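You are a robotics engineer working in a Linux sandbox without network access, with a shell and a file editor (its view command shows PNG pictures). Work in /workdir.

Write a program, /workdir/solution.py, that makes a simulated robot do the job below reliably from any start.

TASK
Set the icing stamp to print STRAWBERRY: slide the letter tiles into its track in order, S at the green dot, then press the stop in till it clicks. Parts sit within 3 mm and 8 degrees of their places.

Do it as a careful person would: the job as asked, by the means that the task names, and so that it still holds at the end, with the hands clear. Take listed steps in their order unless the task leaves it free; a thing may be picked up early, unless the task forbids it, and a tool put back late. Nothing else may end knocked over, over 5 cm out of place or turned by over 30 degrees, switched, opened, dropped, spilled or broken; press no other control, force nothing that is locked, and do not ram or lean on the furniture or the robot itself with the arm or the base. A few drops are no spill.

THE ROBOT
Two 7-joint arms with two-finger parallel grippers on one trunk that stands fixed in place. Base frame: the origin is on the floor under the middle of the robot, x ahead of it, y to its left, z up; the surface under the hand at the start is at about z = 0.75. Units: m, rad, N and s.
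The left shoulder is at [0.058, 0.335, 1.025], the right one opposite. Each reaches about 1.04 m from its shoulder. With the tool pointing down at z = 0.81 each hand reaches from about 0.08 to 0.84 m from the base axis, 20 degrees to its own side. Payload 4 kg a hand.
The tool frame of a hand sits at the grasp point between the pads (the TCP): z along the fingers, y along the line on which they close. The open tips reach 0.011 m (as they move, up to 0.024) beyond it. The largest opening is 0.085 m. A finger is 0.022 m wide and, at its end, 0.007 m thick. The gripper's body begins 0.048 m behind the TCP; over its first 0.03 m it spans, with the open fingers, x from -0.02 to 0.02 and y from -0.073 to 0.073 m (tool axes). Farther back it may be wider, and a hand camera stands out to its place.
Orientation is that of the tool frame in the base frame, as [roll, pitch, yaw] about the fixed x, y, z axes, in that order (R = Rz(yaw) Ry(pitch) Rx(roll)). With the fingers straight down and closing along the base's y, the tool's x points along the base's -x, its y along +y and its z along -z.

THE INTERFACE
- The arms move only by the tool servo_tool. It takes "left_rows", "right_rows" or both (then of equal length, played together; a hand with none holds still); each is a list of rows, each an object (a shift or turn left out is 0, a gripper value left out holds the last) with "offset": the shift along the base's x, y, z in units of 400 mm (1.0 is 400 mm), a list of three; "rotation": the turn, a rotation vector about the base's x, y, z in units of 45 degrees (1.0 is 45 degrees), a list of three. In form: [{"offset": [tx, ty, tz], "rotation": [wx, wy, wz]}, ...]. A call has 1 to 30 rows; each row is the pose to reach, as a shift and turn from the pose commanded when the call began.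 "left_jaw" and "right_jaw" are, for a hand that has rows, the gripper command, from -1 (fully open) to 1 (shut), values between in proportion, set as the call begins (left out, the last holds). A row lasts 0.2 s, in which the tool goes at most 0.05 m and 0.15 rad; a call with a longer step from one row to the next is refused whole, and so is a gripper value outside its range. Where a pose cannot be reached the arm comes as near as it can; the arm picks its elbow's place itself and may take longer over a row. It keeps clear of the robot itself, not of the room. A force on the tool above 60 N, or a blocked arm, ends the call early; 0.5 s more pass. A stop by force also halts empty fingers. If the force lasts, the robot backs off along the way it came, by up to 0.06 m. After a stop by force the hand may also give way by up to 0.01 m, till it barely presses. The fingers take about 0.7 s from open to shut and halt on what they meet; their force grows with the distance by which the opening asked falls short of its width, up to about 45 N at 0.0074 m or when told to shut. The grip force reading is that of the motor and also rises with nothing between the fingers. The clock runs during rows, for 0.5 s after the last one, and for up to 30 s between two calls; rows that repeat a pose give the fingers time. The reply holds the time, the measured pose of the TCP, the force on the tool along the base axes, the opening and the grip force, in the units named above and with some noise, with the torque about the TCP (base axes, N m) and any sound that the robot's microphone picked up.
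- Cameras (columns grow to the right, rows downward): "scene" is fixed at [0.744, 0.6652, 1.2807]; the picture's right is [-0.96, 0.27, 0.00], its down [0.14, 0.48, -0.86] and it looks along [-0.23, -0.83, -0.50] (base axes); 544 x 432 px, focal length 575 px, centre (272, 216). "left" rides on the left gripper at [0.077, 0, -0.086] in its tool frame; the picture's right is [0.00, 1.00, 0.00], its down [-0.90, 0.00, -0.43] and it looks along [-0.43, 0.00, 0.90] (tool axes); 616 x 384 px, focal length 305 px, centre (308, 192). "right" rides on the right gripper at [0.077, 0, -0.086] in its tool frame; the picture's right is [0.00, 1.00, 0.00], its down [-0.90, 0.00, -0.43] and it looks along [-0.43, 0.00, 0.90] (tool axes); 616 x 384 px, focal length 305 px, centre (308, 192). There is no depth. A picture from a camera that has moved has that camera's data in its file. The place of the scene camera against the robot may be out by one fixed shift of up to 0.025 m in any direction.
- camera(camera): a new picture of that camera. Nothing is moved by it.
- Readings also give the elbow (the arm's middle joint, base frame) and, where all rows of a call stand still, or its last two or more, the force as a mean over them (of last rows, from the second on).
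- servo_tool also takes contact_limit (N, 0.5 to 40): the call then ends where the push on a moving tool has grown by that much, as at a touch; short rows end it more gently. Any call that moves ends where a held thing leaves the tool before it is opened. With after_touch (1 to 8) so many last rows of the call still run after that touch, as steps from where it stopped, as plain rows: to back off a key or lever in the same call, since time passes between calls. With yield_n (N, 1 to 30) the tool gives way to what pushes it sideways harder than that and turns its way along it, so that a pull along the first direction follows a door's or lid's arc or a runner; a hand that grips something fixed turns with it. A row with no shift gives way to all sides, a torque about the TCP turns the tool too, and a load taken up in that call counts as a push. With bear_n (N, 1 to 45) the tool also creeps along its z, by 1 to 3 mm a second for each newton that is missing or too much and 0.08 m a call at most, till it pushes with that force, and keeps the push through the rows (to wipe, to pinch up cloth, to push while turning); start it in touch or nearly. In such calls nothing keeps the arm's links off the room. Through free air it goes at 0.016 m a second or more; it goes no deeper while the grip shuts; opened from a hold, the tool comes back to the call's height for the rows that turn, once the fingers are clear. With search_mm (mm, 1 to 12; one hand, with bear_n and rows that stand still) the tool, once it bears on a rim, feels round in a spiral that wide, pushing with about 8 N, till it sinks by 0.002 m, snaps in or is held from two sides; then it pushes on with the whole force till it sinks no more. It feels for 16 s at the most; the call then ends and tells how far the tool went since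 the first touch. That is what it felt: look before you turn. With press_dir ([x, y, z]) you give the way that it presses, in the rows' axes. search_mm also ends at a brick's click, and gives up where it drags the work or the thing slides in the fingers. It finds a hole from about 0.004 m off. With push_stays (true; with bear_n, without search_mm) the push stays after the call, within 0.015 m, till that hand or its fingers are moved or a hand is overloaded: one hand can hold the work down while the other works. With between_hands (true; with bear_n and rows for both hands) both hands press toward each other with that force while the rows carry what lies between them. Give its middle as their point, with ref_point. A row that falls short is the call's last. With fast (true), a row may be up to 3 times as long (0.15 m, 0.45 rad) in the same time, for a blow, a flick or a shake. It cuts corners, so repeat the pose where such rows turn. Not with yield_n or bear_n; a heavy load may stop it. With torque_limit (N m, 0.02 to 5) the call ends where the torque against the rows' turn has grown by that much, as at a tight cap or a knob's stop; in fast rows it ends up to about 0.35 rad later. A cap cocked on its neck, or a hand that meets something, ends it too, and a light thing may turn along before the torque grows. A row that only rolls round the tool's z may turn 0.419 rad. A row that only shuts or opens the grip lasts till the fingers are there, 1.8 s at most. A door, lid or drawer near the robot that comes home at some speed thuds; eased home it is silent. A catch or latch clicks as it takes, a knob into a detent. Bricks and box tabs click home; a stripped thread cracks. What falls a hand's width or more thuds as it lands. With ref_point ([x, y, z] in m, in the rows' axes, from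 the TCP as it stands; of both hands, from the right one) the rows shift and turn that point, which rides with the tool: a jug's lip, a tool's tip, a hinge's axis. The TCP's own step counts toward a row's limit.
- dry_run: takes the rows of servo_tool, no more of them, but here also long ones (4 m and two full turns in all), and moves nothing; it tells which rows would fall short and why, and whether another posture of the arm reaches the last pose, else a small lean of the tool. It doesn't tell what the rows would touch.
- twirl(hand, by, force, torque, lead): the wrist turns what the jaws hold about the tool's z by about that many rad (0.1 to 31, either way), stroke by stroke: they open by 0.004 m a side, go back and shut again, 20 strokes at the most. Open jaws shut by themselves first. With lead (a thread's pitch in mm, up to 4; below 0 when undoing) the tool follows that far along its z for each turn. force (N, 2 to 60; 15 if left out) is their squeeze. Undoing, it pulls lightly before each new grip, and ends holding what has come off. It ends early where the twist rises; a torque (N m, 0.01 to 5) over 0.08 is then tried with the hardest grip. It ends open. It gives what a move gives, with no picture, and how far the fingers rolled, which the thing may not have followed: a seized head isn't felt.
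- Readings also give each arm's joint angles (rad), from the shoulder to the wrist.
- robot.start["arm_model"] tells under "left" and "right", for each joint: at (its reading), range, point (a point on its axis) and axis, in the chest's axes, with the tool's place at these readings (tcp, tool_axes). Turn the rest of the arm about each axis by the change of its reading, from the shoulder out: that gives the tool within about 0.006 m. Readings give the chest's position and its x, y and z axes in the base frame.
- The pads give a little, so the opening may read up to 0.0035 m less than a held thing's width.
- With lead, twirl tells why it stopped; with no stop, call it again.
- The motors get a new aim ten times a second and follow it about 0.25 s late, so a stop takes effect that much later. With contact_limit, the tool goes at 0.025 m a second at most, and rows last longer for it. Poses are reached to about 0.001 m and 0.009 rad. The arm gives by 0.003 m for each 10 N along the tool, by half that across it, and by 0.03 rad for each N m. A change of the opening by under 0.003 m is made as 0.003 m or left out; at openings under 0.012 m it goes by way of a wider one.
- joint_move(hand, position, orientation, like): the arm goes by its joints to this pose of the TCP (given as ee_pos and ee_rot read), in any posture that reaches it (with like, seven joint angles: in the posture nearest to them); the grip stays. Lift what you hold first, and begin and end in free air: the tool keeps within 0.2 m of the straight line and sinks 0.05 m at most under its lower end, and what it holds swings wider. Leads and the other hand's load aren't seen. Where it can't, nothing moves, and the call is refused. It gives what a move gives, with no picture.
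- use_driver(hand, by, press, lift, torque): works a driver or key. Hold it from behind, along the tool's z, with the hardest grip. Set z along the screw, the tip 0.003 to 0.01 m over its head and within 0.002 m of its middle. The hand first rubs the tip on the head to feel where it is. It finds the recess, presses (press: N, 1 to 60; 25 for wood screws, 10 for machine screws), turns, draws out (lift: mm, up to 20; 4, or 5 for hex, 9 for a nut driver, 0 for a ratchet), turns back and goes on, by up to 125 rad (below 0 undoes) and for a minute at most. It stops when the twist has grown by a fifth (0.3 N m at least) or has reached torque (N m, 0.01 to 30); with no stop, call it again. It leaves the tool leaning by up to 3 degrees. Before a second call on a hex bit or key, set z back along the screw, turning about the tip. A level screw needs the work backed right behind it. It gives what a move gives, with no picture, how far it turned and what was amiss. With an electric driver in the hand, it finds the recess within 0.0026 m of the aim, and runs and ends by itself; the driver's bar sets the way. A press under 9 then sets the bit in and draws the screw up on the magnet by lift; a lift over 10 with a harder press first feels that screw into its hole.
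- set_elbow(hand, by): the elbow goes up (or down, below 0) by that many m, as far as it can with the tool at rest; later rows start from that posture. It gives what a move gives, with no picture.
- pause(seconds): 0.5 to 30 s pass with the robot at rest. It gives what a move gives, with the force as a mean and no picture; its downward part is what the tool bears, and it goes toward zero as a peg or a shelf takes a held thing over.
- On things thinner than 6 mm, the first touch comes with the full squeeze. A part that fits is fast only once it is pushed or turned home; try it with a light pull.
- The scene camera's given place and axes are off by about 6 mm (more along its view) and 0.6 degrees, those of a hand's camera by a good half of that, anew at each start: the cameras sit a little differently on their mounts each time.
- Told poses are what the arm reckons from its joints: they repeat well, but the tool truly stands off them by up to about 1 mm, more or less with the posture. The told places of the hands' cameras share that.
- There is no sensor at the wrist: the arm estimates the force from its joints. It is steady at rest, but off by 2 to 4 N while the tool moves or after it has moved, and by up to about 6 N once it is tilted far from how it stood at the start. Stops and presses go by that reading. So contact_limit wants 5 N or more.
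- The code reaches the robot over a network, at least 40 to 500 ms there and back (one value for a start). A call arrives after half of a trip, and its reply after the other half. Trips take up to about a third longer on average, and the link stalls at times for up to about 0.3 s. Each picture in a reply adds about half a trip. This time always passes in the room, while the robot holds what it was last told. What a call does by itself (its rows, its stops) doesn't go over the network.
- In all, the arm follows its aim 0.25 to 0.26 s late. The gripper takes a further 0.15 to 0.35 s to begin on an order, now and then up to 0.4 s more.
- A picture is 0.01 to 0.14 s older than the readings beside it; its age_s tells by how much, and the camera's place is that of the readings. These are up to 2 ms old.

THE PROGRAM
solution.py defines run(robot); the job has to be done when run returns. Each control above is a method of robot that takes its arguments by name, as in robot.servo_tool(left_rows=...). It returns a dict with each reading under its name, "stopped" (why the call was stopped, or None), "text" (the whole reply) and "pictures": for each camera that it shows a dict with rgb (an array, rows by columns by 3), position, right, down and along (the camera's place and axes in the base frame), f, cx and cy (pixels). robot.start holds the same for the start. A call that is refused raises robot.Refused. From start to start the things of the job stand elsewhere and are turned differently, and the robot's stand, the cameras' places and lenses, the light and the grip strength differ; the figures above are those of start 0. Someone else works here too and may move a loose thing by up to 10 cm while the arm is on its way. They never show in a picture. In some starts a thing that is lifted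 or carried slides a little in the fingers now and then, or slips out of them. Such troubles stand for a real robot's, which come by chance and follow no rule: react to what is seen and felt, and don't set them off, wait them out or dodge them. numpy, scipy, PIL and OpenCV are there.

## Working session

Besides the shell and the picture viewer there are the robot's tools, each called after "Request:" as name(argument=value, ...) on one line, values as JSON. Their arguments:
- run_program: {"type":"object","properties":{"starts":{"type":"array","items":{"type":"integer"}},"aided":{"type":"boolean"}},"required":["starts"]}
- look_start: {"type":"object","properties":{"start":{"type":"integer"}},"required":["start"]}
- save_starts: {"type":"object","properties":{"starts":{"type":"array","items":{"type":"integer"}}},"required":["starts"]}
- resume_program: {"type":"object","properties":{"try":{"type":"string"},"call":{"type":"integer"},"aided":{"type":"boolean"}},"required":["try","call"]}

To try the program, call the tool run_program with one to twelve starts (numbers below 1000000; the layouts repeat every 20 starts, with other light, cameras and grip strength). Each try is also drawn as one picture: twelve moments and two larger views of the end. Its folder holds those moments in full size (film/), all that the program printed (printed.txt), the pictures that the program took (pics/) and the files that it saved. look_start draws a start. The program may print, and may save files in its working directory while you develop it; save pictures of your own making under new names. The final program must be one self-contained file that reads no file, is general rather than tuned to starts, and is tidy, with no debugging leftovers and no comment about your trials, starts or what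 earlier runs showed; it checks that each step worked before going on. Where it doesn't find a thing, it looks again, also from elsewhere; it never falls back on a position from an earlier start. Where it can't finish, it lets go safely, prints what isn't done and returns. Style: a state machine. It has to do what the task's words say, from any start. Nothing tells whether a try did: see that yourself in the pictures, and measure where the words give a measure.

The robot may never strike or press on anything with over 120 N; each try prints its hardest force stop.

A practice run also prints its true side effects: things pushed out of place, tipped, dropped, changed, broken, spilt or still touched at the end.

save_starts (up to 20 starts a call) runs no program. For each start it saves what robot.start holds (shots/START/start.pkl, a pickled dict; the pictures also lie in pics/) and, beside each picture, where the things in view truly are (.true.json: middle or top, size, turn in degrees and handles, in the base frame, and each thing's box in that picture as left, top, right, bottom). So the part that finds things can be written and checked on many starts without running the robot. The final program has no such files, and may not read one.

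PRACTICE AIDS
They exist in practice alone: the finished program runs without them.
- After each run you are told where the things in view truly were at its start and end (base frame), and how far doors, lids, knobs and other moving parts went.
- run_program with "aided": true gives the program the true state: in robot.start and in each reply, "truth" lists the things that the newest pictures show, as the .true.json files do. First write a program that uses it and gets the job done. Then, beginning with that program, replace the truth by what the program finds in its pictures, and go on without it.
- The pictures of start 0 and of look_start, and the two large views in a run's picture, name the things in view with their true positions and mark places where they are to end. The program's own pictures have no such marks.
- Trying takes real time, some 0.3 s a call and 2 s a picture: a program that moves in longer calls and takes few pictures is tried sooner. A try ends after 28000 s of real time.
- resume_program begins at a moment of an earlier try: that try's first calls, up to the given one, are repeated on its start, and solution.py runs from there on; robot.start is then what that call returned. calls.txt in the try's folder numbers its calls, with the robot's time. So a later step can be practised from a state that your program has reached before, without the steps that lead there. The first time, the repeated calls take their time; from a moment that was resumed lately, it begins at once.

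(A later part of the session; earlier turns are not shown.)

```bash
cd /workdir; cat dev/p3_arm.py dev/p4_plan.py
```

```text
# ---------------------------------------------------------------- arms

# A hand's pose is given by the point between its fingertips, its heading (the side that its camera
# is on), its tilt (how far the fingers point that way) and its roll (how far they point to the left).
# The fingers close across the heading.
TILT = np.radians(26)                       # at this tilt the camera looks straight down
TIP = 23.5 * MM                             # from the TCP to the fingertips
CAMERA = np.array([77, 0, -109.5]) * MM     # from the fingertips, in tool axes
WRIST = 0.333                               # from the fingertips back to the wrist
UPPER_ARM, FOREARM = 0.42, 0.314
FINGER_HALF_WIDTH = 11 * MM


def tool_axes(heading, tilt, roll=0.0):
    return yawed(heading) @ rolled(roll) @ pitched(-tilt) * [1, -1, -1]


def hand_points(opening):
    """Points all over the fingers, the gripper and the camera, from the fingertips in tool axes."""
    half = opening / MM / 2
    fingers = [(x, side * (half + 0.5 + share * (8 + back / 4)), -back) for x in (-11, -5, 0, 5, 11)
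               for side in (-1, 1) for share in (0, 0.5, 1) for back in (0, 7, 14, 21, 30)]
    links = [(x, side * (half + y), -back) for x in (-18, 0, 18) for side in (-1, 1) for y in (5, 20, 35)
             for back in (45, 60)]
    body = [(x * (20 if back < 100 else 42), y, -back) for x in (-1, 0, 1) for y in range(-50, 51, 20)
            for back in range(75, 180, 20)]
    return np.vstack([np.array(fingers + links + body) * MM, CAMERA + box((-22, 0, 22), (-25, 0, 25), (-22, 22))])


class Setback(Exception):
    """A step has not worked."""


def way(start, goal, step, turn):
    """Poses from one (tip, angles) to another, in even steps that are at most this long and turn this far."""
    (tip, angles), shift, change = start, goal[0] - start[0], goal[1] - start[1]
    count = max(1, math.ceil(np.linalg.norm(shift) / step), math.ceil(np.linalg.norm(change) / turn))
    return [(tip + shift * k / count, tool_axes(*angles + change * k / count)) for k in range(1, count + 1)]


def tangle(joints):
    """How far the shoulder or the wrist has flipped over; 0 in the arm's natural posture."""
    if joints is None:
        return math.inf
    return max(abs(joints[4]) - 1.3, 0) + max(abs(joints[2]) - 1.4, 0) + 10 * max(0.1 - joints[1], 0)


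class Linkage:
    """The joints of an arm. The arm follows a way by the least motion of them, so its posture can be foretold."""

    def __init__(self, model, chest):
        self.at, self.axes = np.array(model["at"]), np.array(model["axis"])
        self.points, self.tcp = model["point"] + chest, model["tcp"] + chest
        self.tool_axes = np.array(model["tool_axes"]).T
        self.low, self.high = np.array(model["range"]).T

    def _tool(self, joints):
        """The TCP, the tool's axes, and how each joint shifts and turns the tool."""
        turn, shift, points, axes = np.eye(3), np.zeros(3), [], []
        turns = Rotation.from_rotvec(self.axes * (joints - self.at)[:, None]).as_matrix()
        for point, axis, own in zip(self.points, self.axes, turns):
            points.append(turn @ point + shift)
            axes.append(turn @ axis)
            turn = turn @ own
            shift = points[-1] - turn @ point
        tcp = turn @ self.tcp + shift
        return tcp, turn @ self.tool_axes, np.hstack([np.cross(axes, tcp - points), axes]).T

    def follow(self, joints, poses):
        """The joint angles after these poses, or None if a joint comes to its end on the way."""
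        joints = np.array(joints)
        for tip, axes in poses:
            for share in (0.6, 1.0):
                tcp, tool, slopes = self._tool(joints)
                miss = np.append(tip - TIP * axes[:, 2] - tcp, Rotation.from_matrix(axes @ tool.T).as_rotvec())
                joints += share * slopes.T @ np.linalg.solve(slopes @ slopes.T + 4e-4 * np.eye(6), miss)
            if (joints < self.low).any() or (joints > self.high).any():
                return None
        return joints


class Hand:
    """One arm with its gripper and camera."""

    def __init__(self, robot, side):
        self.robot, self.side, self.reply = robot, side, robot.start
        self.outward = 1 if side == "left" else -1
        chest = np.array(robot.start["chest position"])
        self.shoulder = chest + (0.058, 0.335 * self.outward, 0)
        self.linkage = Linkage(robot.start["arm_model"][side], chest)
        self.mount = np.zeros(6)
        self.offsets = [0.0]   # how far left of the fingers' middle the camera has seen held tiles
        self.load = None       # corners of the held part, from the fingertips in tool axes
        self.unreached = []    # poses at which the arm has failed to arrive
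        self.sounds = []
        self._aim_at_reading()

    def reading(self, name):
        return self.reply[f"{self.side}_{name}"]

    @property
    def axes(self):
        return Rotation.from_euler("xyz", self.reading("ee_rot")).as_matrix()

    @property
    def tip(self):
        return self.reading("ee_pos") + TIP * self.axes[:, 2]

    def _aim_at_reading(self):
        self.aim_tip, self.aim_axes = self.tip, self.axes

    def angles(self):
        """The heading, tilt and roll last asked for."""
        axes = self.aim_axes
        heading = math.atan2(axes[0, 1], -axes[1, 1])
        if abs(heading) > 2.6:  # near half a turn, the last joint tells which way round the hand has come
            heading %= math.copysign(2 * np.pi, self.linkage.axes[6, 2] * self.reading("joint angles")[6])
        return np.array([heading, math.atan2(axes[2, 0], -axes[2, 2]), math.asin(-axes[2, 1])])

    def strain(self, tip, heading, tilt=TILT, roll=0.0):
        """How awkward the pose is for the arm; infinite where it is out of reach."""
        fingers = (math.sin(tilt), math.sin(roll) * math.cos(tilt), -math.cos(roll) * math.cos(tilt))
        x, y, z = tip - self.shoulder - WRIST * yawed(heading) @ fingers
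        reach, twist = math.hypot(x, y, z), heading - math.atan2(y, x)
        if not 0.33 < reach < 0.715 or x < 0.1 or abs(twist) > 2.5 or abs(heading) > 2.3:
            return math.inf
        upper_arm, forearm = (math.acos(sign * z / reach) - math.acos((a * a + reach ** 2 - b * b) / (2 * a * reach))
                              for sign, a, b in ((1, UPPER_ARM, FOREARM), (-1, FOREARM, UPPER_ARM)))
        wrist_bend = math.acos(math.cos(forearm) * math.cos(tilt) + math.sin(forearm) * math.sin(tilt) * math.cos(twist))
        if upper_arm < 0.3 or wrist_bend > 1.9:  # with the upper arm near upright the shoulder would flip over
            return math.inf
        if any(distance(tip, place) < 0.05 and math.hypot(heading - h, tilt - t) < 0.3 for place, h, t in self.unreached):
            return math.inf
        overbent = max(tilt * math.cos(twist) - forearm + 0.15, 0)
        return 0.2 * twist ** 2 + 0.1 * heading ** 2 + 15 * max(abs(reach - 0.52) - 0.14, 0) + 3 * overbent

    def route(self, tip, heading, tilt, roll=0.0):
        """The stops on the best way to the pose, and how tangled the arm then is.

        Where the fingers point along the forearm the wrist may flip over, so the hand may have to
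        turn at a steeper tilt; and far out it may have to come nearer to the shoulder for that.
        """
        start, goal = (self.aim_tip, self.angles()), (np.asarray(tip), np.array([heading, tilt, roll]))
        ends = [place + 25 * MM * UP for place, _ in (start, goal)]
        middle = np.mean(ends, 0)
        hub = middle + (1 - 0.55 / distance(middle, self.shoulder)) * (self.shoulder - middle) * (1, 1, 0)
        routes = [[goal]]
        for places in (ends, [hub, hub]):
            for steep in (0.15, -0.15, -0.4):
                turn = [(place, np.array([angles[0], steep, 0])) for place, (_, angles) in zip(places, (start, goal))]
                routes.append([(ends[0], start[1]), *turn, (ends[1], goal[1]), goal])
        best = [goal], math.inf
        for stops in routes:
            poses = [pose for leg in zip([start] + stops, stops) for pose in way(*leg, 0.03, 0.1)]
            tangled = tangle(self.linkage.follow(self.reading("joint angles"), poses))
            best = (stops, tangled) if tangled < best[1] - 0.1 else best
            if best[1] < 0.1:
                break
        return best

    def move(self, tip=None, heading=None, tilt=None, roll=None, opening=None, speed=0.2, rest=0, **feel):
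        """Go straight to the pose and rest there for so many rows. Tells whether a touch ended it early."""
        tip = self.aim_tip if tip is None else np.asarray(tip, float)
        angles = np.array([now if new is None else new for now, new in zip(self.angles(), (heading, tilt, roll))])
        jaw = {} if opening is None else {f"{self.side}_jaw": float(np.clip(1 - opening / 0.0425, -1, 1))}
        arrived = False
        while not arrived:
            poses = way((self.aim_tip, self.angles()), (tip, angles), 0.2 * speed, 0.13 if self.load is None else 0.1)
            arrived = len(poses) <= 20
            if self._servo(poses[:20] + poses[-1:] * rest * arrived, **jaw, **feel):
                return True
            if not feel and not self._on_course():
                self.unreached.append((tip, *angles[:2]))
                raise Setback(f"the {self.side} arm has not reached its pose")
        return False

    def settle(self, tip):
        """Make up for what the arm has fallen short of this place, sideways."""
        for _ in range(4):
            miss = (tip - self.tip) * (1, 1, 0)
            if np.linalg.norm(miss) > 0.5 * MM:
                self.move(self.aim_tip + 0.7 * miss, rest=1, contact_limit=10)

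    def park(self):
        """Go to the side, and there bring the arm back to its natural posture if it has lost that."""
        place = np.array([0.43, 0.57 * self.outward, TABLE + 0.22])
        self.rise(0.12)
        stops, tangled = self.route(place, 0, 0)
        for tip, angles in stops if tangled < math.inf else []:
            self.move(tip, *angles)
        if tangled > 0.1:
            self.rise(0.22)
            self.reply = self.robot.joint_move(
                hand=self.side, position=(place + TIP * UP).tolist(), orientation=[np.pi, 0, 0],
                like=[-0.55, 0.35, 0, 1.6, 0, 1.2, 0.55])
            self._aim_at_reading()
            self.unreached.clear()

    def rise(self, height):
        """Go straight up till the fingertips are this high above the table, also after a hard push."""
        for _ in range(5):
            missing = TABLE + height - self.tip[2]
            if missing < 3 * MM:
                return
            steps = math.ceil(missing / (0.2 * (0.1 if self.load is None else 0.06)))
            self._servo([(self.aim_tip + UP * missing * k / steps, self.aim_axes) for k in range(1, steps + 1)])
            self._on_course()
        raise Setback(f"the {self.side} hand does not come up")

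    def _servo(self, poses, **options):
        """One call of the servo tool. Tells whether a touch ended it."""
        self.reply = self.robot.servo_tool(**{f"{self.side}_rows": [self._row(*pose) for pose in poses]}, **options)
        self.aim_tip, self.aim_axes = poses[-1]
        self.sounds += [line for line in self.reply["text"].lower().splitlines() if "heard" in line]
        stopped = self.reply["stopped"] or ""
        if stopped or "bear_n" in options:
            self._aim_at_reading()
        if self.load is not None and (self.reading("width") < 10 * MM or "left the tool" in stopped):
            self.load = None
            raise Setback("it has slipped out of the fingers")
        if stopped and "contact_limit" not in options and "bear_n" not in options:
            raise Setback(f"the {self.side} arm was stopped: {stopped}")
        return bool(stopped)

    def _row(self, tip, axes):
        shift = tip - self.aim_tip - TIP * (axes[:, 2] - self.aim_axes[:, 2])
        turn = Rotation.from_matrix(axes @ self.aim_axes.T).as_rotvec()
        return {"offset": (shift / 0.4).tolist(), "rotation": (turn / (np.pi / 4)).tolist()}

    def _on_course(self):
        """Compare the pose asked for with the reading, and let no lasting difference build up."""
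        shift, turn = self.tip - self.aim_tip, Rotation.from_matrix(self.axes @ self.aim_axes.T).as_rotvec()
        close = np.linalg.norm(shift) < 5 * MM and np.linalg.norm(turn) < 0.04
        share = 0.2 if close else 1.0
        self.aim_tip = self.aim_tip + share * shift
        self.aim_axes = Rotation.from_rotvec(share * turn).as_matrix() @ self.aim_axes
        return close

    def release(self, opening):
        self.load = None
        self.move(opening=opening, rest=3, contact_limit=30)

    def hang(self, tilt):
        """How far below the fingertips' middle the fingers or their load reach at this tilt."""
        corner = FINGER_HALF_WIDTH * abs(math.sin(tilt))
        return corner if self.load is None else max(corner, -(self.load @ tool_axes(0, tilt)[2]).min())

    def heard_click(self):
        return any(word in line for line in self.sounds for word in ("click", "snap"))

    def picture(self):
        return View(self.robot.camera(camera=self.side)["pictures"][self.side], self.reading("width"), self.mount)


def tip_under_camera(place, height, heading):
    """Where the fingertips are when the camera is at this height over the place."""
    return over(place, height) - tool_axes(heading, TILT) @ CAMERA


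# ---------------------------------------------------------------- planning grips

LOW_THINGS, FULL_STAMP = 27 * MM, 47 * MM           # heights to keep above
RAISE_FROM, RAISE_TO = np.radians(-25), np.radians(48)  # tilts between which a fallen part is stood up
SQUARE = np.arange(4) * QUARTER
GRIP_AHEAD = 2 * MM
FREE_RADIUS = 37 * MM


@dataclass
class Grip:
    hand: Hand
    tip: np.ndarray
    heading: float
    tilt: float
    roll: float
    opening: float
    cost: float


@dataclass
class Plan:
    """A grip, and where the part is then put down; without a release it goes into the stamp."""
    grip: Grip
    release: Grip = None
    cost: float = 0.0


class Planner:
    """Chooses how to take a part so that it gets a step nearer to the track."""

    def __init__(self, table, stamp, hands):
        self.table, self.stamp, self.points = table, stamp, {}
        self.failed = []  # grips that have not worked
        pocket = stamp.to_base([POCKET, 0, 40 * MM])
        self.hand, self.side = min(((hand, side) for hand in hands for side in (-1, 1)), key=lambda choice: (
            choice[0].strain(pocket, wrap(stamp.yaw + choice[1] * QUARTER)),
            abs(wrap(stamp.yaw + choice[1] * QUARTER)), distance(pocket, choice[0].shoulder)))

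    @property
    def heading(self):
        """The heading of the hand that works at the stamp."""
        return wrap(self.stamp.yaw + self.side * QUARTER)

    def at_stamp(self, points, margin=0.0):
        """Which of the points lie over the stamp."""
        return (abs(self.stamp.to_local(points)[..., :2]) - margin < (0.127, 0.019)).all(-1)

    def crosses_stamp(self, start, end):
        return self.at_stamp(np.linspace(start, end, 40), 27 * MM).any()

    def crowding(self, tip, axes, opening):
        """A cost that is high where the hand would meet something, and low where it only comes near."""
        key = round(opening / MM)
        if key not in self.points:
            self.points[key] = hand_points(opening)
        points = tip + self.points[key] @ axes.T
        heights, taken = points[:, 2] - TABLE, self.table.taken(points)
        hits = np.sum(taken & (heights < LOW_THINGS) | self.at_stamp(points) & (heights < FULL_STAMP))
        return 4 * (hits > 0) + 0.5 * hits + 0.01 * np.sum(taken & (heights < 0.13))

    def pose(self, hand, tip, heading, tilt, opening, roll=0.0):
        cost = hand.strain(tip, heading, tilt, roll)
        if cost < math.inf:
            cost += self.crowding(tip, tool_axes(heading, tilt, roll), opening) + (hand is not self.hand)
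            cost += 4 * sum(distance(tip, g.tip) < 6 * MM and abs(heading - g.heading) < 0.15 for g in self.failed)
        return Grip(hand, tip, heading, tilt, roll, opening, cost)

    def grips(self, part, hands, turns, tilt=TILT):
        """The reachable grips whose heading is turned so far from the part's x."""
        ahead, height = GRIP_AHEAD, 18.5 * MM if part.name == "stop" else 17.5 * MM
        if part.lie == "caught":
            ahead, height = 0, 15 * MM
        elif part.lie != "upright":
            ahead, height = (3.2 * MM, 9.5 * MM) if tilt < 0 else (0, 11 * MM)
        grips = []
        for turn in turns:
            heading = wrap(part.yaw + turn)
            corners = part.solids[0] if part.lie == "upright" else np.vstack(part.solids)
            opening = np.ptp(corners @ direction(turn + QUARTER)) + 9 * MM
            tip = part.place + ahead * direction(heading) + height * UP
            grips += [self.pose(hand, tip, heading, tilt, opening) for hand in hands]
        return [grip for grip in grips if grip.cost < math.inf]

    def useful_grips(self, part, hands):
        """The grips from which the part can be put in the track or, if fallen, be stood up."""
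        if part.lie == "upright":
            turns = SQUARE if part.name == "stop" else [self.side * QUARTER]
            return self.grips(part, [hand for hand in hands if hand is self.hand], turns)
        if part.lie == "upside down":
            return self.grips(part, hands, SQUARE if part.name == "stop" else SQUARE[::2], RAISE_FROM)
        return self.grips(part, hands, [0], RAISE_FROM)

    def spots(self, start):
        """Free places on the table, each with the cost of taking a part there from the start."""
        pocket = self.stamp.to_base([POCKET, 0, 0])
        return [(spot, 8 * distance(spot, start) + 3 * distance(spot, pocket) + 2 * self.crosses_stamp(start, spot)
                 + 15 * max(distance(spot, self.stamp.place) - 0.24, 0))
                for spot in self.table.spots(FREE_RADIUS) if distance(spot, start) < 0.45]

    def any_release(self, hand, start, tilt):
        """The best way to put a held part down at this tilt, however it is then turned."""
        best = None
        for spot, cost in sorted(self.spots(start), key=lambda spot: spot[1]):
            for heading in np.radians(range(-120, 121, 20)):
                if (best is None or cost < best.cost) and hand.strain(over(spot, 0.06), heading) < math.inf:
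                    release = self.pose(hand, over(spot, 15 * MM), heading, tilt, 40 * MM)
                    release.cost += cost
                    best = release if release.cost < (best.cost if best else math.inf) else best
        return best

    def rescue(self, part, hands):
        """The plan that takes a caught part to the bare table, or None.

        On the stamp the fingers close across the track; far out the hand has to lean back for that.
        """
        if self.at_stamp(part.place):
            grips = [self.pose(hand, over(part.place, RIM + 6 * MM + 18 * MM * abs(roll)),
                               wrap(self.stamp.yaw + turn), TILT, 39 * MM, roll)
                     for hand in hands for turn in SQUARE[::2] for roll in np.radians(range(-18, 19, 2))]
        else:
            grips = self.grips(part, hands, np.radians(range(0, 360, 30)))
        grips = [grip for grip in grips if grip.cost < math.inf]
        grip = min(grips, key=lambda grip: grip.cost + 100 * abs(grip.roll), default=None)
        release = grip and self.any_release(grip.hand, part.place, TILT)
        return release and Plan(grip, release)

    def plan(self, part, hands, all_hands):
        """The cheapest plan for the part in which one of these hands takes it, or None."""
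        plans = []
        for grip in self.useful_grips(part, hands):
            if part.lie == "upright":
                plans.append(Plan(grip, None, grip.cost))
            elif release := self.any_release(grip.hand, part.place, RAISE_TO):
                plans.append(Plan(grip, release, grip.cost + 0.3 * release.cost))
        if min((plan.cost for plan in plans), default=math.inf) > 4:
            plans += self.relays(part, hands, all_hands)
        return min(plans, key=lambda plan: plan.cost, default=None)

    def relays(self, part, hands, all_hands):
        """Plans that put the part on a free spot, turned so that a useful grip is possible there."""
        grips = self.grips(part, hands, SQUARE if part.lie == "upright" or part.name == "stop" else SQUARE[::2])
        for grip in self.grips(part, hands, np.radians(range(10, 360, 20))):
            grip.cost += 4
            grips.append(grip)
        grips = sorted(grips, key=lambda grip: grip.cost)[:6]
        best = Plan(None, None, math.inf)
        for spot, cost in sorted(self.spots(part.place), key=lambda spot: spot[1]) if grips else []:
            for turn in np.radians(range(0, 360, 20)):
                if 2 + cost + grips[0].cost > best.cost:
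                    break
                later = self.useful_grips(Thing(part.name, spot, part.yaw + turn, lie=part.lie), all_hands)
                for grip in grips if later else []:
                    tip = spot + yawed(turn) @ (grip.tip - part.place)
                    release = self.pose(grip.hand, tip, wrap(grip.heading + turn), TILT, grip.opening)
                    total = 2 + cost + grip.cost + release.cost + min(g.cost for g in later)
                    best = Plan(grip, release, total) if total < best.cost else best
        return [best] if best.grip else []
```

```bash
cd /workdir; sed -n 1,300p dev/p5_job.py
```

```text
# ---------------------------------------------------------------- the job

CLOSE, HIGH = 0.19, 0.28  # camera heights for a close look and for an overview
OVERVIEW = [(0.59, 0.18), (0.74, 0.2), (0.74, -0.1), (0.59, -0.14), (0.44, -0.14), (0.44, 0.16)]
FARTHER = [(x, y) for y in (0.4, 0.03, -0.33) for x in (0.3, 0.45, 0.6, 0.75)]
STEPS_ALLOWED = 120       # states gone through for one part
DETOURS_ALLOWED = 5       # fruitless searches and rescues for one part


def spelled(tiles):
    return "".join(tile.name for tile in tiles)


class Job:
    """The state machine. Each state is a method that returns the next one, or None at the end."""

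    def __init__(self, robot):
        self.troubles = (Setback, robot.Refused, ValueError, cv2.error)
        self.hands = [Hand(robot, "left"), Hand(robot, "right")]
        self.hand = None          # the hand at work; the other one is parked
        self.reader, self.table = LetterReader(), TableMap()
        self.overview = []        # the first pictures, each with the place it was taken from
        self.planner = None
        self.parts = []           # the loose parts that are known
        self.part = None          # the part in work
        self.plan = None
        self.looked_with = set()  # the hands that have had a close look at it
        self.ahead = 0.0          # how far the fingertips are ahead of its middle
        self.above = 0.0          # and above its foot
        self.oriented = None      # the S or the stop, as it lay when it was last known which way round it is
        self.last_seen = None     # where to begin a search
        self.count = 0            # tiles in the track
        self.clicked = False
        self.steps = self.detours = 0

    def run(self):
        state = self.survey
        while state and self.steps < STEPS_ALLOWED and self.detours < DETOURS_ALLOWED:
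            self.steps += 1
            try:
                state = state()
            except self.troubles as trouble:
                print(f"Setback with the {self.wanted}: {trouble}")
                state = self.recover
        if state:
            self.give_up()

    @property
    def stamp(self):
        return self.planner.stamp

    @property
    def wanted(self):
        return WORD[self.count] if self.count < len(WORD) else "stop"

    def wanted_is_known(self):
        """Whether all the loose parts that could come next are accounted for."""
        return sum(part.name == self.wanted for part in self.parts) >= max(WORD[self.count:].count(self.wanted), 1)

    # ---- moving and looking

    def use(self, hand):
        """Make this the hand at work."""
        if hand is not self.hand:
            next(other for other in self.hands if other is not hand).park()
            self.hand = hand

    def travel(self, tip, heading, tilt=TILT, roll=0.0, opening=None):
        """Take the hand at work to the pose, on a way that clears the parts and the stamp."""
        hand, speed = self.hand, 0.2 if self.hand.load is None else 0.12
        over_stamp = hand.load is None or self.planner.crosses_stamp(hand.aim_tip, tip)
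        level = FULL_STAMP + 6 * MM if over_stamp else LOW_THINGS + 10 * MM
        level += max(hand.hang(t) for t in np.linspace(hand.angles()[1], tilt, 5))
        hand.rise(level)
        goal = over(tip, max(tip[2] - TABLE, level))
        stops, tangled = hand.route(goal, heading, tilt, roll)
        if tangled > 0.3 and hand.load is None:
            hand.park()
            stops, _ = hand.route(goal, heading, tilt, roll)
        for place, angles in stops:
            hand.move(place, *angles, opening=opening, speed=speed)
        if tip[2] < goal[2] - MM:
            hand.move(tip, speed=speed / 2)

    def look(self, place, height, heading=0.0, opening=None):
        """A picture from over the place, at about this heading, or None if the hand can't get there."""
        headings = heading + np.radians([0] + [side * turn for turn in range(15, 150, 15) for side in (1, -1)])
        for heading in headings:
            tip = tip_under_camera(place, height, heading)
            if self.hand.strain(tip, heading) < math.inf:
                self.travel(tip, heading, opening=opening)
                return self.hand.picture()
        return None

    def look_aslant(self, place, bearing):
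        """A picture of the place from that side of it, or None if the hand can't get there."""
        camera = place + 0.1 * direction(bearing)
        headings = [wrap(bearing + np.radians(turn)) for turn in (105, 130, -105, -130)]
        heading = min(headings, key=lambda h: self.hand.strain(tip_under_camera(camera, CLOSE, h), h))
        view = self.look(camera, CLOSE, heading)
        return view if view and view.shows(place + box((-14, 14), (-14, 14), (0, 25))).all() else None

    def look_from_any_hand(self, place, height):
        headings = np.radians([0, -30, 30, -60, 60])
        for hand in sorted(self.hands, key=lambda hand: hand is not self.hand):
            if any(hand.strain(tip_under_camera(place, height, h), h) < math.inf for h in headings):
                self.use(hand)
                return self.look(place, height, opening=0.02)
        return None

    def observe(self, view):
        """Bring the map and the list of loose parts up to date with a picture; gives the parts in it."""
        self.table.update(view)
        seen = [part for part in self.reader.read(view) + find_stops(view)
                if not self.planner.at_stamp(view.relevelled(over(part.place, 23 * MM), FLOOR + 23 * MM))]
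        for part in list(self.parts):
            middle = over(part.place, 12 * MM)
            gone = view.shows(middle) and sample(view.solid, view.project(middle)) < 0.5
            if gone or any(distance(part.place, other.place) < 15 * MM for other in seen):
                self.parts.remove(part)
        self.parts += seen
        return seen

    def locate_stamp(self, places):
        """Look from these places till the stamp is found."""
        for place in places:
            if (view := self.look_from_any_hand(place, HIGH)) and (stamp := find_stamp(view)):
                self.planner = Planner(self.table, stamp, self.hands)
                return
        self.detours += 1
        raise Setback("the stamp is not to be seen")

    def look_at_pocket(self):
        """A picture of the track's open end, from which the stamp's place is taken anew."""
        for _ in range(4):
            self.use(self.planner.hand)
            self.travel(self.track_point(POCKET, 63 * MM, -45 * MM), self.planner.heading)
            view = self.hand.picture()
            stamp = fit_stamp(view, self.stamp)
            inner, outer = (sample(view.solid, view.project(stamp.to_base(box((x,), range(-15, 16, 3), (16,))))).mean()
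                            for x in (-124, -130))
            if stamp.score > 0.6 and inner > 0.8 and outer < 0.7:
                shift = distance(stamp.to_base([POCKET, 0, 0]), self.stamp.to_base([POCKET, 0, 0]))
                self.planner.stamp = stamp
                if shift < 8 * MM:
                    self.observe(view)
                    return view
            elif self.hand.load is None:
                middle = self.stamp.place[:2]
                self.locate_stamp([middle - (0.06, 0), middle - (0.15, 0), middle + (0.02, 0), *OVERVIEW, *FARTHER])
            else:
                break
        raise Setback("the stamp is not where it was")

    def look_at_stamp(self):
        """A picture of the whole stamp, whose place is known."""
        view = self.look(self.track_point(-10 * MM, 0, -30 * MM), 0.22, self.planner.heading) or self.hand.picture()
        if (stamp := fit_stamp(view, self.stamp)).score > 0.6:
            self.planner.stamp = stamp
        return view

    def row(self, view):
        """The tiles in the track, from the dot's end on, with their places and turns in the stamp's frame."""
        tiles = [Thing(tile.name, self.stamp.to_local(tile.place),
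                       wrap(tile.yaw - self.stamp.yaw, np.pi if tile.name == "S" else 2 * np.pi))
                 for tile in self.reader.read(view, FLOOR)]
        return sorted((tile for tile in tiles if abs(tile.place[1]) < 8 * MM and abs(tile.place[0]) < 0.12),
                      key=lambda tile: -tile.place[0])

    def newest_tile(self):
        """The wanted tile, if it stands in the track behind the ones before it."""
        for look in (self.look_at_pocket, self.look_at_stamp):
            row = self.row(look())[-3:]
            self.debug('row', [(t.name, (t.place[:2] / MM).round(1), round(np.degrees(t.yaw))) for t in row])
            if spelled(row) == WORD[:self.count + 1][-3:]:
                return row[-1]
        return None

    def track_point(self, x, height, ahead):
        """Where the fingertips go to be over the track at this x and height, and so far ahead of its middle line."""
        aside = -np.median(self.hand.offsets)
        return self.stamp.to_base([x, 0, height]) + yawed(self.planner.heading) @ (ahead, aside, 0)

    # ---- states: finding things

    def survey(self):
        """Look over the table, set both cameras right on their mounts, and find the stamp and the parts."""
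        left, right = self.hands
        self.use(left)
        self.overview = [(place, view) for place in OVERVIEW if (view := self.look(place, HIGH, opening=0.02))]
        views = [view for _, view in self.overview]
        sightings = [(view, tile) for view in views for tile in self.reader.read(view)]
        tiles = [tile for _, tile in sightings]
        self.calibrate(left, tiles, sightings)
        self.calibrate(right, tiles, [])
        for view in views:
            view.set_mount(left.mount)
        if stamp := best_of(filter(None, map(find_stamp, views))):
            self.planner = Planner(self.table, stamp, self.hands)
        else:
            self.locate_stamp(FARTHER + OVERVIEW)
        for view in views:
            self.observe(view)
        self.look_at_pocket()
        return self.choose

    def calibrate(self, hand, tiles, sightings):
        """Find how the camera sits on the hand, from the same letters seen at several headings."""
        stands = [(-1.1, 0.21), (-0.3, HIGH), (0.3, CLOSE), (1.1, 0.21)]

        def drawback(tile):
            strains = [hand.strain(tip_under_camera(tile.place - 0.05 * direction(h), z, h), h) for h, z in stands]
            return np.minimum(strains, 3).sum() - 0.2 * sum(distance(tile.place, t.place) < 0.07 for t in tiles)

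        self.use(hand)
        for tile in sorted(tiles, key=drawback)[:12:3]:
            for heading, height in stands:
                if view := self.look(tile.place - 0.05 * direction(heading), height, heading, opening=0.02):
                    sightings += [(view, seen) for seen in self.reader.read(view)]
            if (mount := fit_mount(sightings)) is not None:
                hand.mount = mount
                return
        print(f"Too few letters were seen to set the {hand.side} camera right; its told pose is used.")

    def choose(self):
        """Settle on the part to take next, or search if one is missing."""
        if self.wanted_is_known():
            parts = [part for part in self.parts if part.name == self.wanted]
        else:
            parts = [part for part in self.parts if part.name == "tile" and self.wanted != "stop"]
        if not parts:
            return self.search
        plans = [(plan, part) for part in parts if (plan := self.planner.plan(part, self.hands, self.hands))]
        if not plans:
            self.parts = [part for part in self.parts if part not in parts]
            self.detours += 1
            raise Setback("it is out of reach")
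        self.plan, self.part = min(plans, key=lambda pair: pair[0].cost)
        self.last_seen, self.looked_with = self.part.place, set()
        return self.inspect

    def search(self):
        """Look for the wanted part round where it was last, then all over the table."""
        shifts = [(-0.07, 0), (-0.2, 0), (0.04, 0.1), (0.04, -0.1)]
        near = [] if self.last_seen is None else [self.last_seen[:2] + shift for shift in shifts]
        examined = []
        for view in filter(None, (self.look_from_any_hand(place, HIGH) for place in near + OVERVIEW + FARTHER)):
            self.observe(view)
            for stray in find_strays(view, self.parts + [self.stamp]):
                whole = view.shows(stray + box((-25, 25), (-25, 25), (0,))).all()
                new = all(distance(stray, other) > 15 * MM for other in examined)
                on_table = not self.planner.at_stamp(view.relevelled(stray, 35 * MM))
                if whole and new and on_table and not self.wanted_is_known():
                    examined.append(stray)
                    if (part := self.examine(stray)) and (part.name == "stop") == (self.wanted == "stop"):
                        return self.choose
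            if self.wanted_is_known():
                return self.choose
        return self.compare

    def examine(self, place):
        """Find out from several sides what lies at the place; gives it if it is a fallen part."""
        top = self.look_from_any_hand(place - (0.025, 0, 0), CLOSE)
        if top is None:
            return None
        self.observe(top)
        place = min(find_strays(top, self.parts + [self.stamp]), key=lambda p: distance(p, place), default=None)
        if place is None or distance(place, top.place) > 0.06:
            return None
        views = [top] + [view for bearing in (-90, 180, 90) if (view := self.look_aslant(place, np.radians(bearing)))]
        part = fit_fallen(views, place)
        self.debug('examined', part.name, part.lie, part.place / MM, np.degrees(part.yaw), part.score)
        if part.score < 0.5 or part.name == "tile" and part.lie == "upright":
            return None
        self.parts.append(part)
        return part

    def compare(self):
        """Take the first pictures again: a part that is caught on something else shows as a change."""
        self.look_at_pocket()
        known = [Thing(tile.name, self.stamp.to_base(tile.place), self.stamp.yaw + tile.yaw)
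                 for tile in self.row(self.look_at_stamp())[:self.count]]
        self.use(self.hands[0])
        changes = []
        for place, before in self.overview:
            view = self.look(place, HIGH, opening=0.02)
            if view and np.linalg.norm(view.place - before.place) < 5 * MM:
                self.observe(view)
                for change in find_changes(view, before, known + self.parts):
                    on_stamp = view.relevelled(change, 38 * MM)
                    changes.append(over(on_stamp, FLOOR) if self.planner.at_stamp(on_stamp) else over(change, MM))
        self.debug('changes', [(change / MM).round() for change in changes])
        if self.wanted_is_known():
            return self.choose
        if not changes:
            self.detours += 1
            raise Setback("it is not to be seen")
        alike = [[other for other in changes if distance(change, other) < 15 * MM] for change in changes]
        return self.rescue(np.median(max(alike, key=len), 0))
```

```bash
cd /workdir; sed -n 301,600p dev/p5_job.py; cat dev/dbg.py dev/s3.py dev/s2.py dev/ld.py dev/mkres.py
```

```text
    def rescue(self, place, lie="caught"):
        """The state that takes a part that is caught at this place to the bare table."""
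        self.detours += 1
        self.part = Thing("stop" if self.wanted == "stop" else "tile", place, self.stamp.yaw, lie=lie)
        self.plan = self.planner.rescue(self.part, self.hands)
        if self.plan is None:
            raise Setback("it is caught out of reach")
        self.use(self.plan.grip.hand)
        return self.grip

    # ---- states: taking a part

    def inspect(self):
        """Look at the part from close above, and plan the grip from that."""
        grip, old = self.plan.grip, self.part
        self.use(grip.hand)
        self.looked_with.add(grip.hand)
        view = self.look(old.place - 25 * MM * direction(grip.heading), CLOSE, grip.heading, grip.opening)
        seen = self.observe(view) if view else []
        if old in self.parts:
            self.parts.remove(old)
            if view and old.lie != "upright" and (part := fit_outline([view], old)).score > 0.5:
                seen.append(part)
                self.parts.append(part)
        self.part = next((p for p in seen if p.name == old.name and distance(p.place, old.place) < 15 * MM), None)
        if self.part is None:
            return self.choose
        self.table.update(view, without=[self.part])
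        looked_aside = not self.recall(self.part) and self.part.name == "S"
        if looked_aside:
            self.orient(self.part)
        self.plan = self.planner.plan(self.part, self.hands, self.hands)
        if self.plan and self.plan.grip.hand is not self.hand and self.plan.grip.hand in self.looked_with:
            self.plan = self.planner.plan(self.part, [self.hand], self.hands)
        if self.plan is None:
            raise Setback("it is out of reach")
        return self.grip if self.plan.grip.hand is self.hand and not looked_aside else self.inspect

    def recall(self, part):
        """The S and the stop look alike both ways round: add what is known of that. Tells whether any is."""
        known = self.oriented
        if known is None or known.name != part.name:
            return False
        if known.lie == "upside down" and part.lie == "upright":
            part.lie = known.lie
        turn = wrap(part.yaw - known.yaw, np.pi)
        if distance(known.place, part.place) > (6 if part.name == "S" else 25) * MM or abs(turn) > 0.3:
            return False
        part.yaw = known.yaw + turn
        return True

    def orient(self, tile):
        """Tell which way round the S stands by the small letter on its front."""
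        marks = {-1: 0.0, 1: 0.0}
        for aside, side in ((a, s) for a in (0, 0.5, -0.5) for s in (-1, 1)):
            if view := self.look_aslant(tile.place, tile.yaw + side * QUARTER + aside):
                seen = self.reader.refine(view, tile)
                if seen.score < 0.6:
                    self.observe(view)
                    raise Setback("it is no longer where it was")
                marks[side] = max(marks[side], side_mark(view, seen, side))
            if side == 1 and abs(marks[1] - marks[-1]) > 0.01:
                break
        self.debug('marks', round(marks[-1], 4), round(marks[1], 4), str(marks))
        tile.yaw += np.pi * (marks[1] > marks[-1])
        self.oriented = tile

    def grip(self):
        """Take the part, and check by the opening that it is held."""
        grip, hand, part = self.plan.grip, self.hand, self.part
        start = FULL_STAMP + 10 * MM if self.planner.crosses_stamp(grip.tip, grip.tip) else LOW_THINGS + 15 * MM
        self.travel(over(grip.tip, start + part.place[2] - TABLE), grip.heading, grip.tilt, grip.roll, grip.opening)
        self.planner.failed.append(grip)
        hand.move(grip.tip, speed=0.025, contact_limit=8)
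        if hand.tip[2] > grip.tip[2] + (16 * MM if part.lie == "caught" else 4 * MM):
            raise Setback("the fingers met something on the way down")
        hand.move(opening=0, rest=3, contact_limit=30)
        self.debug('width', hand.reading('width') / MM, hand.tip / MM)
        if not 14 * MM < hand.reading("width") < 35 * MM:
            hand.release(grip.opening + 5 * MM)
            raise Setback("the fingers did not close on it")
        self.planner.failed.pop()
        self.parts = [other for other in self.parts if other is not part]
        self.oriented = None
        hand.load = (part.to_base(np.vstack(part.solids)) - hand.tip) @ hand.axes
        self.ahead = (hand.tip - part.place) @ direction(grip.heading)
        self.above = hand.tip[2] - part.place[2]
        if self.plan.release:
            return self.put_down
        return self.insert_stop if part.name == "stop" else self.insert_tile

    def put_down(self):
        """Set the held part on a free spot of the table."""
        hand, release, grip, part = self.hand, self.plan.release, self.plan.grip, self.part
        for _ in range(4):
            if release is None:
                break
            view = self.look(release.tip - 30 * MM * direction(release.heading), CLOSE, release.heading)
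            if view:
                self.observe(view)
            if not self.table.taken(release.tip + box(*[range(-24, 25, 6)] * 2, (0,))).any():
                break
            release = self.planner.any_release(hand, release.tip, release.tilt)
        if release is None:
            raise Setback("there is no free spot to put it down")
        tip = over(release.tip, max(hand.hang(release.tilt), FINGER_HALF_WIDTH + 2 * MM))
        self.travel(tip + 12 * MM * UP, release.heading, release.tilt)
        hand.move(tip + 0.3 * MM * UP, speed=0.02, contact_limit=6)
        self.debug('down', hand.tip / MM, tip / MM, hand.reading('wrist_force'), hand.reading('width') / MM)
        self.last_seen = hand.tip
        hand.release(hand.reading("width") + 14 * MM)
        hand.rise(FULL_STAMP + 10 * MM)
        turn = release.heading - grip.heading
        place = over(tip + yawed(turn) @ (part.place - grip.tip), 0)
        if release.tilt == grip.tilt and part.lie != "caught":
            self.parts.append(Thing(part.name, place, part.yaw + turn, lie=part.lie))
            self.oriented = self.parts[-1] if part.name in ("S", "stop") else None
        elif (part.name, part.lie) == ("stop", "upside down"):
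            self.oriented = Thing(part.name, place, release.heading, lie="on its side")
        return self.choose

    # ---- states: at the stamp

    def insert_tile(self):
        """Lower the held tile into the open end of the track and slide it under the rails."""
        hand = self.hand
        view = self.look_at_pocket()
        heading = self.planner.heading
        expected = Thing(self.part.name, hand.tip - self.ahead * direction(heading) - self.above * UP, self.stamp.yaw)
        held = self.reader.refine(view, expected)
        shift, offset, _ = (held.place - expected.place) @ yawed(heading)
        self.debug('held', held.score, offset / MM, shift / MM, front_edge_shift(view, expected.place, heading) / MM, np.degrees(held.yaw - expected.yaw))
        if held.score < 0.55 or abs(shift) > 4 * MM or abs(held.yaw - expected.yaw) > 0.12:
            raise Setback("it does not sit right in the fingers")
        hand.offsets.append(offset)
        start, height, ahead = POCKET - 1.5 * MM, FLOOR + self.above + MM, self.ahead - shift
        hand.move(self.track_point(start, height + 18 * MM, ahead), heading, speed=0.08)
        for ahead in ahead + np.array([0, 1.2, -1.2]) * MM:
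            hand.move(self.track_point(start, height, ahead), speed=0.02, contact_limit=8)
            self.debug('lowered', self.stamp.to_local(hand.tip) / MM, hand.reading('wrist_force'))
            if hand.tip[2] - TABLE < height + 5 * MM:
                break
            hand.rise(height + 14 * MM)
        else:
            raise Setback("it does not go into the track")
        hand.release(23.5 * MM)
        end = min(-68 * MM, FIRST_PLACE - self.count * PITCH - 15 * MM)
        hand.move(self.track_point(start, height, ahead + 2 * MM), speed=0.02, contact_limit=12)
        hand.move(self.track_point(end, height, ahead + 2 * MM), speed=0.025, contact_limit=12)
        self.debug('slid', self.stamp.to_local(hand.tip) / MM, hand.reading('wrist_force'))
        hand.move(hand.aim_tip - 1.5 * MM * direction(self.stamp.yaw), contact_limit=12)
        self.last_seen = hand.tip
        return self.check_row

    def check_row(self):
        """See that the wanted tile stands right and far enough along the track; push it on if it doesn't."""
        last = self.count == len(WORD) - 1
        goal, slack = (FIRST_PLACE - self.count * PITCH, 1.5 * MM) if last else (-70 * MM, 4 * MM)
        for _ in range(5):
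            tile = self.newest_tile()
            if tile is None:
                return self.choose
            if abs(tile.yaw) > np.radians(7.5):
                return self.rescue(self.stamp.to_base([*tile.place[:2], FLOOR]))
            if tile.place[0] > goal - slack:
                self.count += 1
                self.steps = self.detours = 0
                return self.choose
            self.push(tile.place[0], goal)
        raise Setback("it does not slide along the track")

    def push(self, start, end):
        """Push the tile at this x of the track on to that one, low down, with the shut fingers' corner."""
        hand, behind, height, ahead = self.hand, 17 * MM, 39 * MM, 9 * MM
        self.travel(self.track_point(start - behind - 4 * MM, 60 * MM, ahead), self.planner.heading, opening=0)
        hand.move(roll=-self.planner.side * np.radians(18), rest=1)
        hand.move(self.track_point(start - behind - 4 * MM, height, ahead), speed=0.025, contact_limit=8)
        hand.move(self.track_point(end - behind + 1.5 * MM, height, ahead), speed=0.015, contact_limit=10)
        self.debug('pushed', self.stamp.to_local(hand.tip) / MM, hand.reading('wrist_force'))
        hand.move(hand.aim_tip - 4 * MM * direction(self.stamp.yaw), contact_limit=12)

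    def insert_stop(self):
        """Hold the stop just over the open end of the track and let it sink in."""
        hand = self.hand
        view = self.look_at_pocket()
        heading = self.planner.heading
        shift = front_edge_shift(view, hand.tip - self.ahead * direction(heading) - self.above * UP, heading)
        self.debug('held', shift / MM)
        tip = self.track_point(POCKET, RIM + 1.5 * MM + self.above, self.ahead - shift * (abs(shift) < 3 * MM))
        hand.move(tip + 16 * MM * UP, heading, speed=0.06)
        hand.settle(tip)
        if hand.move(over(hand.aim_tip, tip[2] - TABLE), speed=0.015, contact_limit=8):
            hand.move(hand.aim_tip + 2 * MM * UP, contact_limit=10)
        self.debug('lowered', self.stamp.to_local(hand.tip) / MM, (hand.tip - tip) / MM, hand.reading('wrist_force'))
        hand.settle(tip)
        self.debug('settled', self.stamp.to_local(hand.tip) / MM, (hand.tip - tip) / MM, hand.reading('wrist_force'))
        hand.release(31 * MM)
        self.last_seen = hand.tip
        return self.check_stop

    def check_stop(self):
        """See that the stop is in the open end of the track, and feel that it has sunk in level."""
        view = self.look_at_pocket()
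        top = self.stamp.to_base(box(range(-114, -98, 3), range(-8, 9, 4), (42,)))
        if np.mean(sample(view.redness, view.project(top)) > 0.04) < 0.6:
            return self.choose
        heights = [self.touch_stop(across * MM) for across in (-7, 7)]
        self.debug('heights', np.array(heights) / MM)
        if max(heights) < 44 * MM and np.ptp(heights) < 1.4 * MM:
            return self.press
        print("The stop has not sunk into the track; it is taken out again.")
        return self.rescue(self.stamp.to_base([POCKET, 0, FLOOR]))

    def touch_stop(self, across):
        """Touch the stop with the shut fingers' corner, so far from its middle; gives its height there."""
        hand, ahead = self.hand, across + FINGER_HALF_WIDTH * math.cos(TILT)
        self.travel(self.track_point(POCKET - MM, 60 * MM, ahead), self.planner.heading, opening=0)
        hand.move(rest=2)
        hand.move(self.track_point(POCKET - MM, 43 * MM, ahead), speed=0.015, contact_limit=6)
        return hand.tip[2] - hand.hang(TILT) - TABLE

    def press(self):
        """Press the stop in, harder and harder, till it clicks."""
        hand = self.hand
        hand.sounds.clear()
        self.touch_stop(-MM)
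        for force in (12, 22, 32, 40, 45):
            before = hand.tip
            hand.move(rest=10, bear_n=force, press_dir=[0, 0, -1])
            self.debug('press', force, self.stamp.to_local(hand.tip) / MM, hand.reading('wrist_force'), hand.heard_click(), hand.reply['stopped'])
            if hand.heard_click():
                self.clicked = True
                return self.finish
            if np.linalg.norm(hand.tip - before) > 4 * MM:
                self.detours += 1
                raise Setback("the fingers slide off it")
        print("The stop has sunk in but does not click; it is taken out and turned over.")
        return self.rescue(self.stamp.to_base([POCKET, 0, FLOOR]), "upside down")

    # ---- states: ending, and going on after a setback

    def finish(self):
        """Read the whole row once more and take the hands away."""
        self.hand.rise(70 * MM)
        row = self.row(self.look_at_stamp())
        self.debug('row', [(t.name, (t.place[:2] / MM).round(1), round(np.degrees(t.yaw))) for t in row])
        self.hand.park()
        if spelled(row) == WORD:
            print(f"Done: the track reads {WORD} from the green dot, and the stop has clicked.")
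        else:
            print(f"The stop has clicked, but only {spelled(row)} of {WORD} can be read in the track.")

    def recover(self):
        """Get the hand free, and go on from what the stamp shows."""
        hand = self.hand
        if self.planner is None:
            return self.survey
        if self.clicked:
            return self.finish
        if hand.load is None:
            self.last_seen = hand.tip
        else:
            self.plan.release = self.planner.any_release(hand, hand.tip, TILT)
            self.put_down()
        return self.check_stop if self.wanted == "stop" else self.check_row

    def give_up(self):
        """Set down what is held, take the hands away and tell what is left to do."""
        for hand in self.hands:
            try:
                if hand.load is not None:
                    hand.move(over(hand.tip, hand.hang(hand.angles()[1])), speed=0.02, contact_limit=6)
                    hand.release(hand.reading("width") + 14 * MM)
                hand.park()
            except self.troubles as trouble:
                print(f"The {hand.side} hand could not be taken away: {trouble}")
        if self.clicked:
            print("The stop has clicked, but the row could not be checked once more.")
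        elif self.wanted == "stop":
            print("Not done: the tiles are in the track, but the stop has not clicked.")
        else:
            print(f"Not done: the tiles {WORD[self.count:]} and the stop are not in the track.")

    def debug(self, *a):
        pass


def run(robot):
    Job(robot).run()


import pickle, time, traceback
np.set_printoptions(precision=2, suppress=True, linewidth=200)
LOG = []; TRACE = []
def _t(job): return max(h.reply['clock'] for h in job.hands)
def _dbg(self, *a): TRACE.append(f"{_t(self):6.1f}   " + ' '.join(str(round(x, 2) if isinstance(x, float) else x) for x in a).replace('array', ''))
Job.debug = _dbg
def _picture(self):
    r = self.robot.camera(camera=self.side); r['side'] = self.side; r['state'] = {k: v for k, v in self.reply.items() if k not in ('truth', 'text', 'pictures', 'arm_model')}
    r['tag'] = JOB.statename; r['mount'] = self.mount; r['stamp'] = JOB.planner and (JOB.stamp.place, JOB.stamp.yaw); TRACE.append(f"{_t(JOB):6.1f}   pic {len(LOG)}"); LOG.append(r)
    return View(r["pictures"][self.side], self.reading("width"), self.mount)
Hand.picture = _picture
MOVES = []
_sv = Hand._servo
def _servo(self, poses, **o):
    j0 = self.reading('joint angles'); a = (self.aim_tip, self.aim_axes)
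    try: return _sv(self, poses, **o)
    finally: MOVES.append(dict(side=self.side, start=a, poses=poses, j0=j0, j1=self.reading('joint angles'), tip=self.tip, stopped=self.reply['stopped'], opt=o, t=_t(JOB)))
Hand._servo = _servo
def _wrap(name):
    f = getattr(Job, name)
    def g(self):
        self.statename = name; x = ''
        if name == 'grip':
            p = self.plan; x = f"{self.part.name} {self.part.lie} {self.part.place[:2]*1000} yaw {np.degrees(self.part.yaw):.0f} {p.grip.hand.side} h {p.grip.heading:.2f} t {p.grip.tilt:.2f} cost {p.grip.cost:.1f}/{p.cost:.1f}" + (f" -> {p.release.tip[:2]} h {p.release.heading:.2f} c {p.release.cost:.1f}" if p.release else '')
        TRACE.append(f"{_t(self):6.1f} {name} {x}")
        try: return f(self)
        except Exception as e:
            if not isinstance(e, Setback): TRACE.append(traceback.format_exc())
            TRACE.append(f"{_t(self):6.1f} SETBACK {e} at {self.hand.tip*1000} " + str(self.planner and self.stamp.to_local(self.hand.tip)*1000) + f" j={self.hand.reading('joint angles')} stopped={self.hand.reply['stopped']}"); raise
    setattr(Job, name, g)
for n in [n for n in 'survey read_track choose search inspect grip put_down insert_tile check_row insert_stop check_stop press finish recover give_up compare'.split() if hasattr(Job, n)]: _wrap(n)
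_pk = Hand.park
def _park(self):
    j = np.array(self.reading('joint angles')); _pk(self); TRACE.append(f"{_t(JOB):6.1f}   parked {self.side} from {j}")
Hand.park = _park
def run(robot):
    global JOB
    JOB = Job(robot)
    try: (globals().get('scenario') or Job.run)(JOB)
    except Exception: print(traceback.format_exc())
    finally:
        print('clock', _t(JOB), 'pics', len(LOG))
        TRACE.append(str([h.mount*1000 for h in JOB.hands]))
        open('trace.txt', 'w').write('\n'.join(TRACE)); pickle.dump({'log': LOG, 'moves': MOVES, 'model': robot.start['arm_model']}, open('log.pkl', 'wb'))

DONE = set()
def _drop(name):
    f = getattr(Job, name)
    def g(self):
        where = {1: 'scraper', 3: 30, 5: 'scraper', 6: -20, 10: 'scraper'}.get(self.count)
        if where is None or self.count in DONE: return f(self)
        DONE.add(self.count); hand = self.hand
        if where == 'scraper':
            c = [t['centre'] for r in LOG for t in r['truth'] if t['name'] == 'icing scraper'][-1]
            self.travel(over(np.array(c) + (-0.012 - 0.002 * self.count, 0.02 - 0.004 * self.count, 0), 0.045), 0.0)
        else: self.travel(self.track_point(where * MM, 0.07, 0.002), self.planner.heading)
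        hand.release(0.04); self.debug('FORCED DROP', where)
        raise Setback('it has slipped out of the fingers')
    setattr(Job, name, g)
_drop('insert_tile'); _drop('insert_stop')

_sv2 = Hand._servo
RNG = None
def _servo2(self, poses, **o):
    global RNG
    if RNG is None: RNG = np.random.default_rng(int(1e4 * self.robot.start['left_ee_pos'][0]))
    if self.load is not None and not set(o) & {'contact_limit', 'bear_n'} and len(poses) >= 4 and RNG.random() < 0.14:
        k = RNG.integers(2, len(poses) - 1)
        _sv2(self, poses[:k], **o)
        w = self.reading('width'); self.load = None
        _sv2(self, poses[k:k + 4], **{f'{self.side}_jaw': 1 - (w + 0.012) / 0.0425})
        JOB.debug('FORCED DROP')
        raise Setback('it has slipped out of the fingers')
    return _sv2(self, poses, **o)
Hand._servo = _servo2
import pickle,sys,time,glob
exec(open('/workdir/dev/p1_head.py').read()); exec(open('/workdir/dev/p2_vis.py').read())
np.set_printoptions(precision=4,suppress=True,linewidth=170)
RUNS=['007_start0','008_start1','008_start4','008_start5','008_start6','008_start12','008_start19']
def load(s): return pickle.load(open(f'/workdir/runs/{s}/log.pkl','rb'))['log']
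def mk(r,mount=np.zeros(6)): return View(r['pictures'][r['side']],r['state'][r['side']+'_width'],mount)
def grid(ims,cols,f='/workdir/pics/z.png'):
    ims=list(ims)
    while len(ims)%cols: ims.append(ims[0]*0)
    cv2.imwrite(f,np.vstack([np.hstack(ims[i:i+cols]) for i in range(0,len(ims),cols)])[...,::-1])
def overlay(v):
    im=v.rgb.astype(np.uint8).copy(); e=v.solid&~ndimage.binary_erosion(v.solid); im[e]=(255,255,0); im[~v.past_fingers]//=2; return im
"""mkres.py RUN COUNT body.py -> dev/s_tmp.py : scenario that sets up the job for resume_program."""
import sys,pickle,numpy as np
run,count,body=sys.argv[1:4]
t=float(sys.argv[4]) if len(sys.argv)>4 else 1e9
d=pickle.load(open(f'/workdir/runs/{run}/log.pkl','rb'))
last=open(f'/workdir/runs/{run}/trace.txt').read().splitlines()[-1]
mounts=eval(last.replace('array','np.array'))
st=[r['stamp'] for r in d['log'] if r['stamp'] and r['state']['clock']<=t][-1]
def plain(x):
    if isinstance(x,dict): return {k:plain(v) for k,v in x.items()}
    return np.asarray(x).tolist()
s=f'''
MODEL={plain(d['model'])!r}
CHEST={list(map(float,d['log'][0]['state'].get('chest position',[0,0,1.0246])))!r}
def setup(robot):
    global JOB
    robot.start.setdefault('arm_model',MODEL); robot.start.setdefault('chest position',CHEST)
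    if 'left_ee_pos' not in robot.start: robot.start.update(robot.pause(seconds=0.5))
    job=JOB=Job(robot); job.statename='s'
    for h,m in zip(job.hands,{[m.tolist() for m in mounts]!r}): h.mount=np.array(m)*MM
    job.planner=Planner(job.table,Thing('stamp',np.array({st[0].tolist()!r}),{float(st[1])!r}),job.hands)
    job.hand=job.planner.hand; job.count={count}
    return job
def go(job,state,limit=40):
    for _ in range(limit):
        if not state: return
        try: state=state()
        except job.troubles as e: print('Setback',e); state=job.recover
def run(robot):
    job=setup(robot)
    try: scenario(job)
    except Exception: print(traceback.format_exc())
    finally:
        TRACE.append(str([h.mount*1000 for h in JOB.hands]))
        print('\\n'.join(l for l in TRACE[:-1] if ' pic ' not in l)[:3500])
        open('trace.txt', 'w').write('\\n'.join(TRACE)); pickle.dump({{'log': LOG, 'moves': MOVES, 'model': MODEL}}, open('log.pkl', 'wb'))
'''
open('/workdir/dev/s_tmp.py','w').write(s+open(body).read())
```

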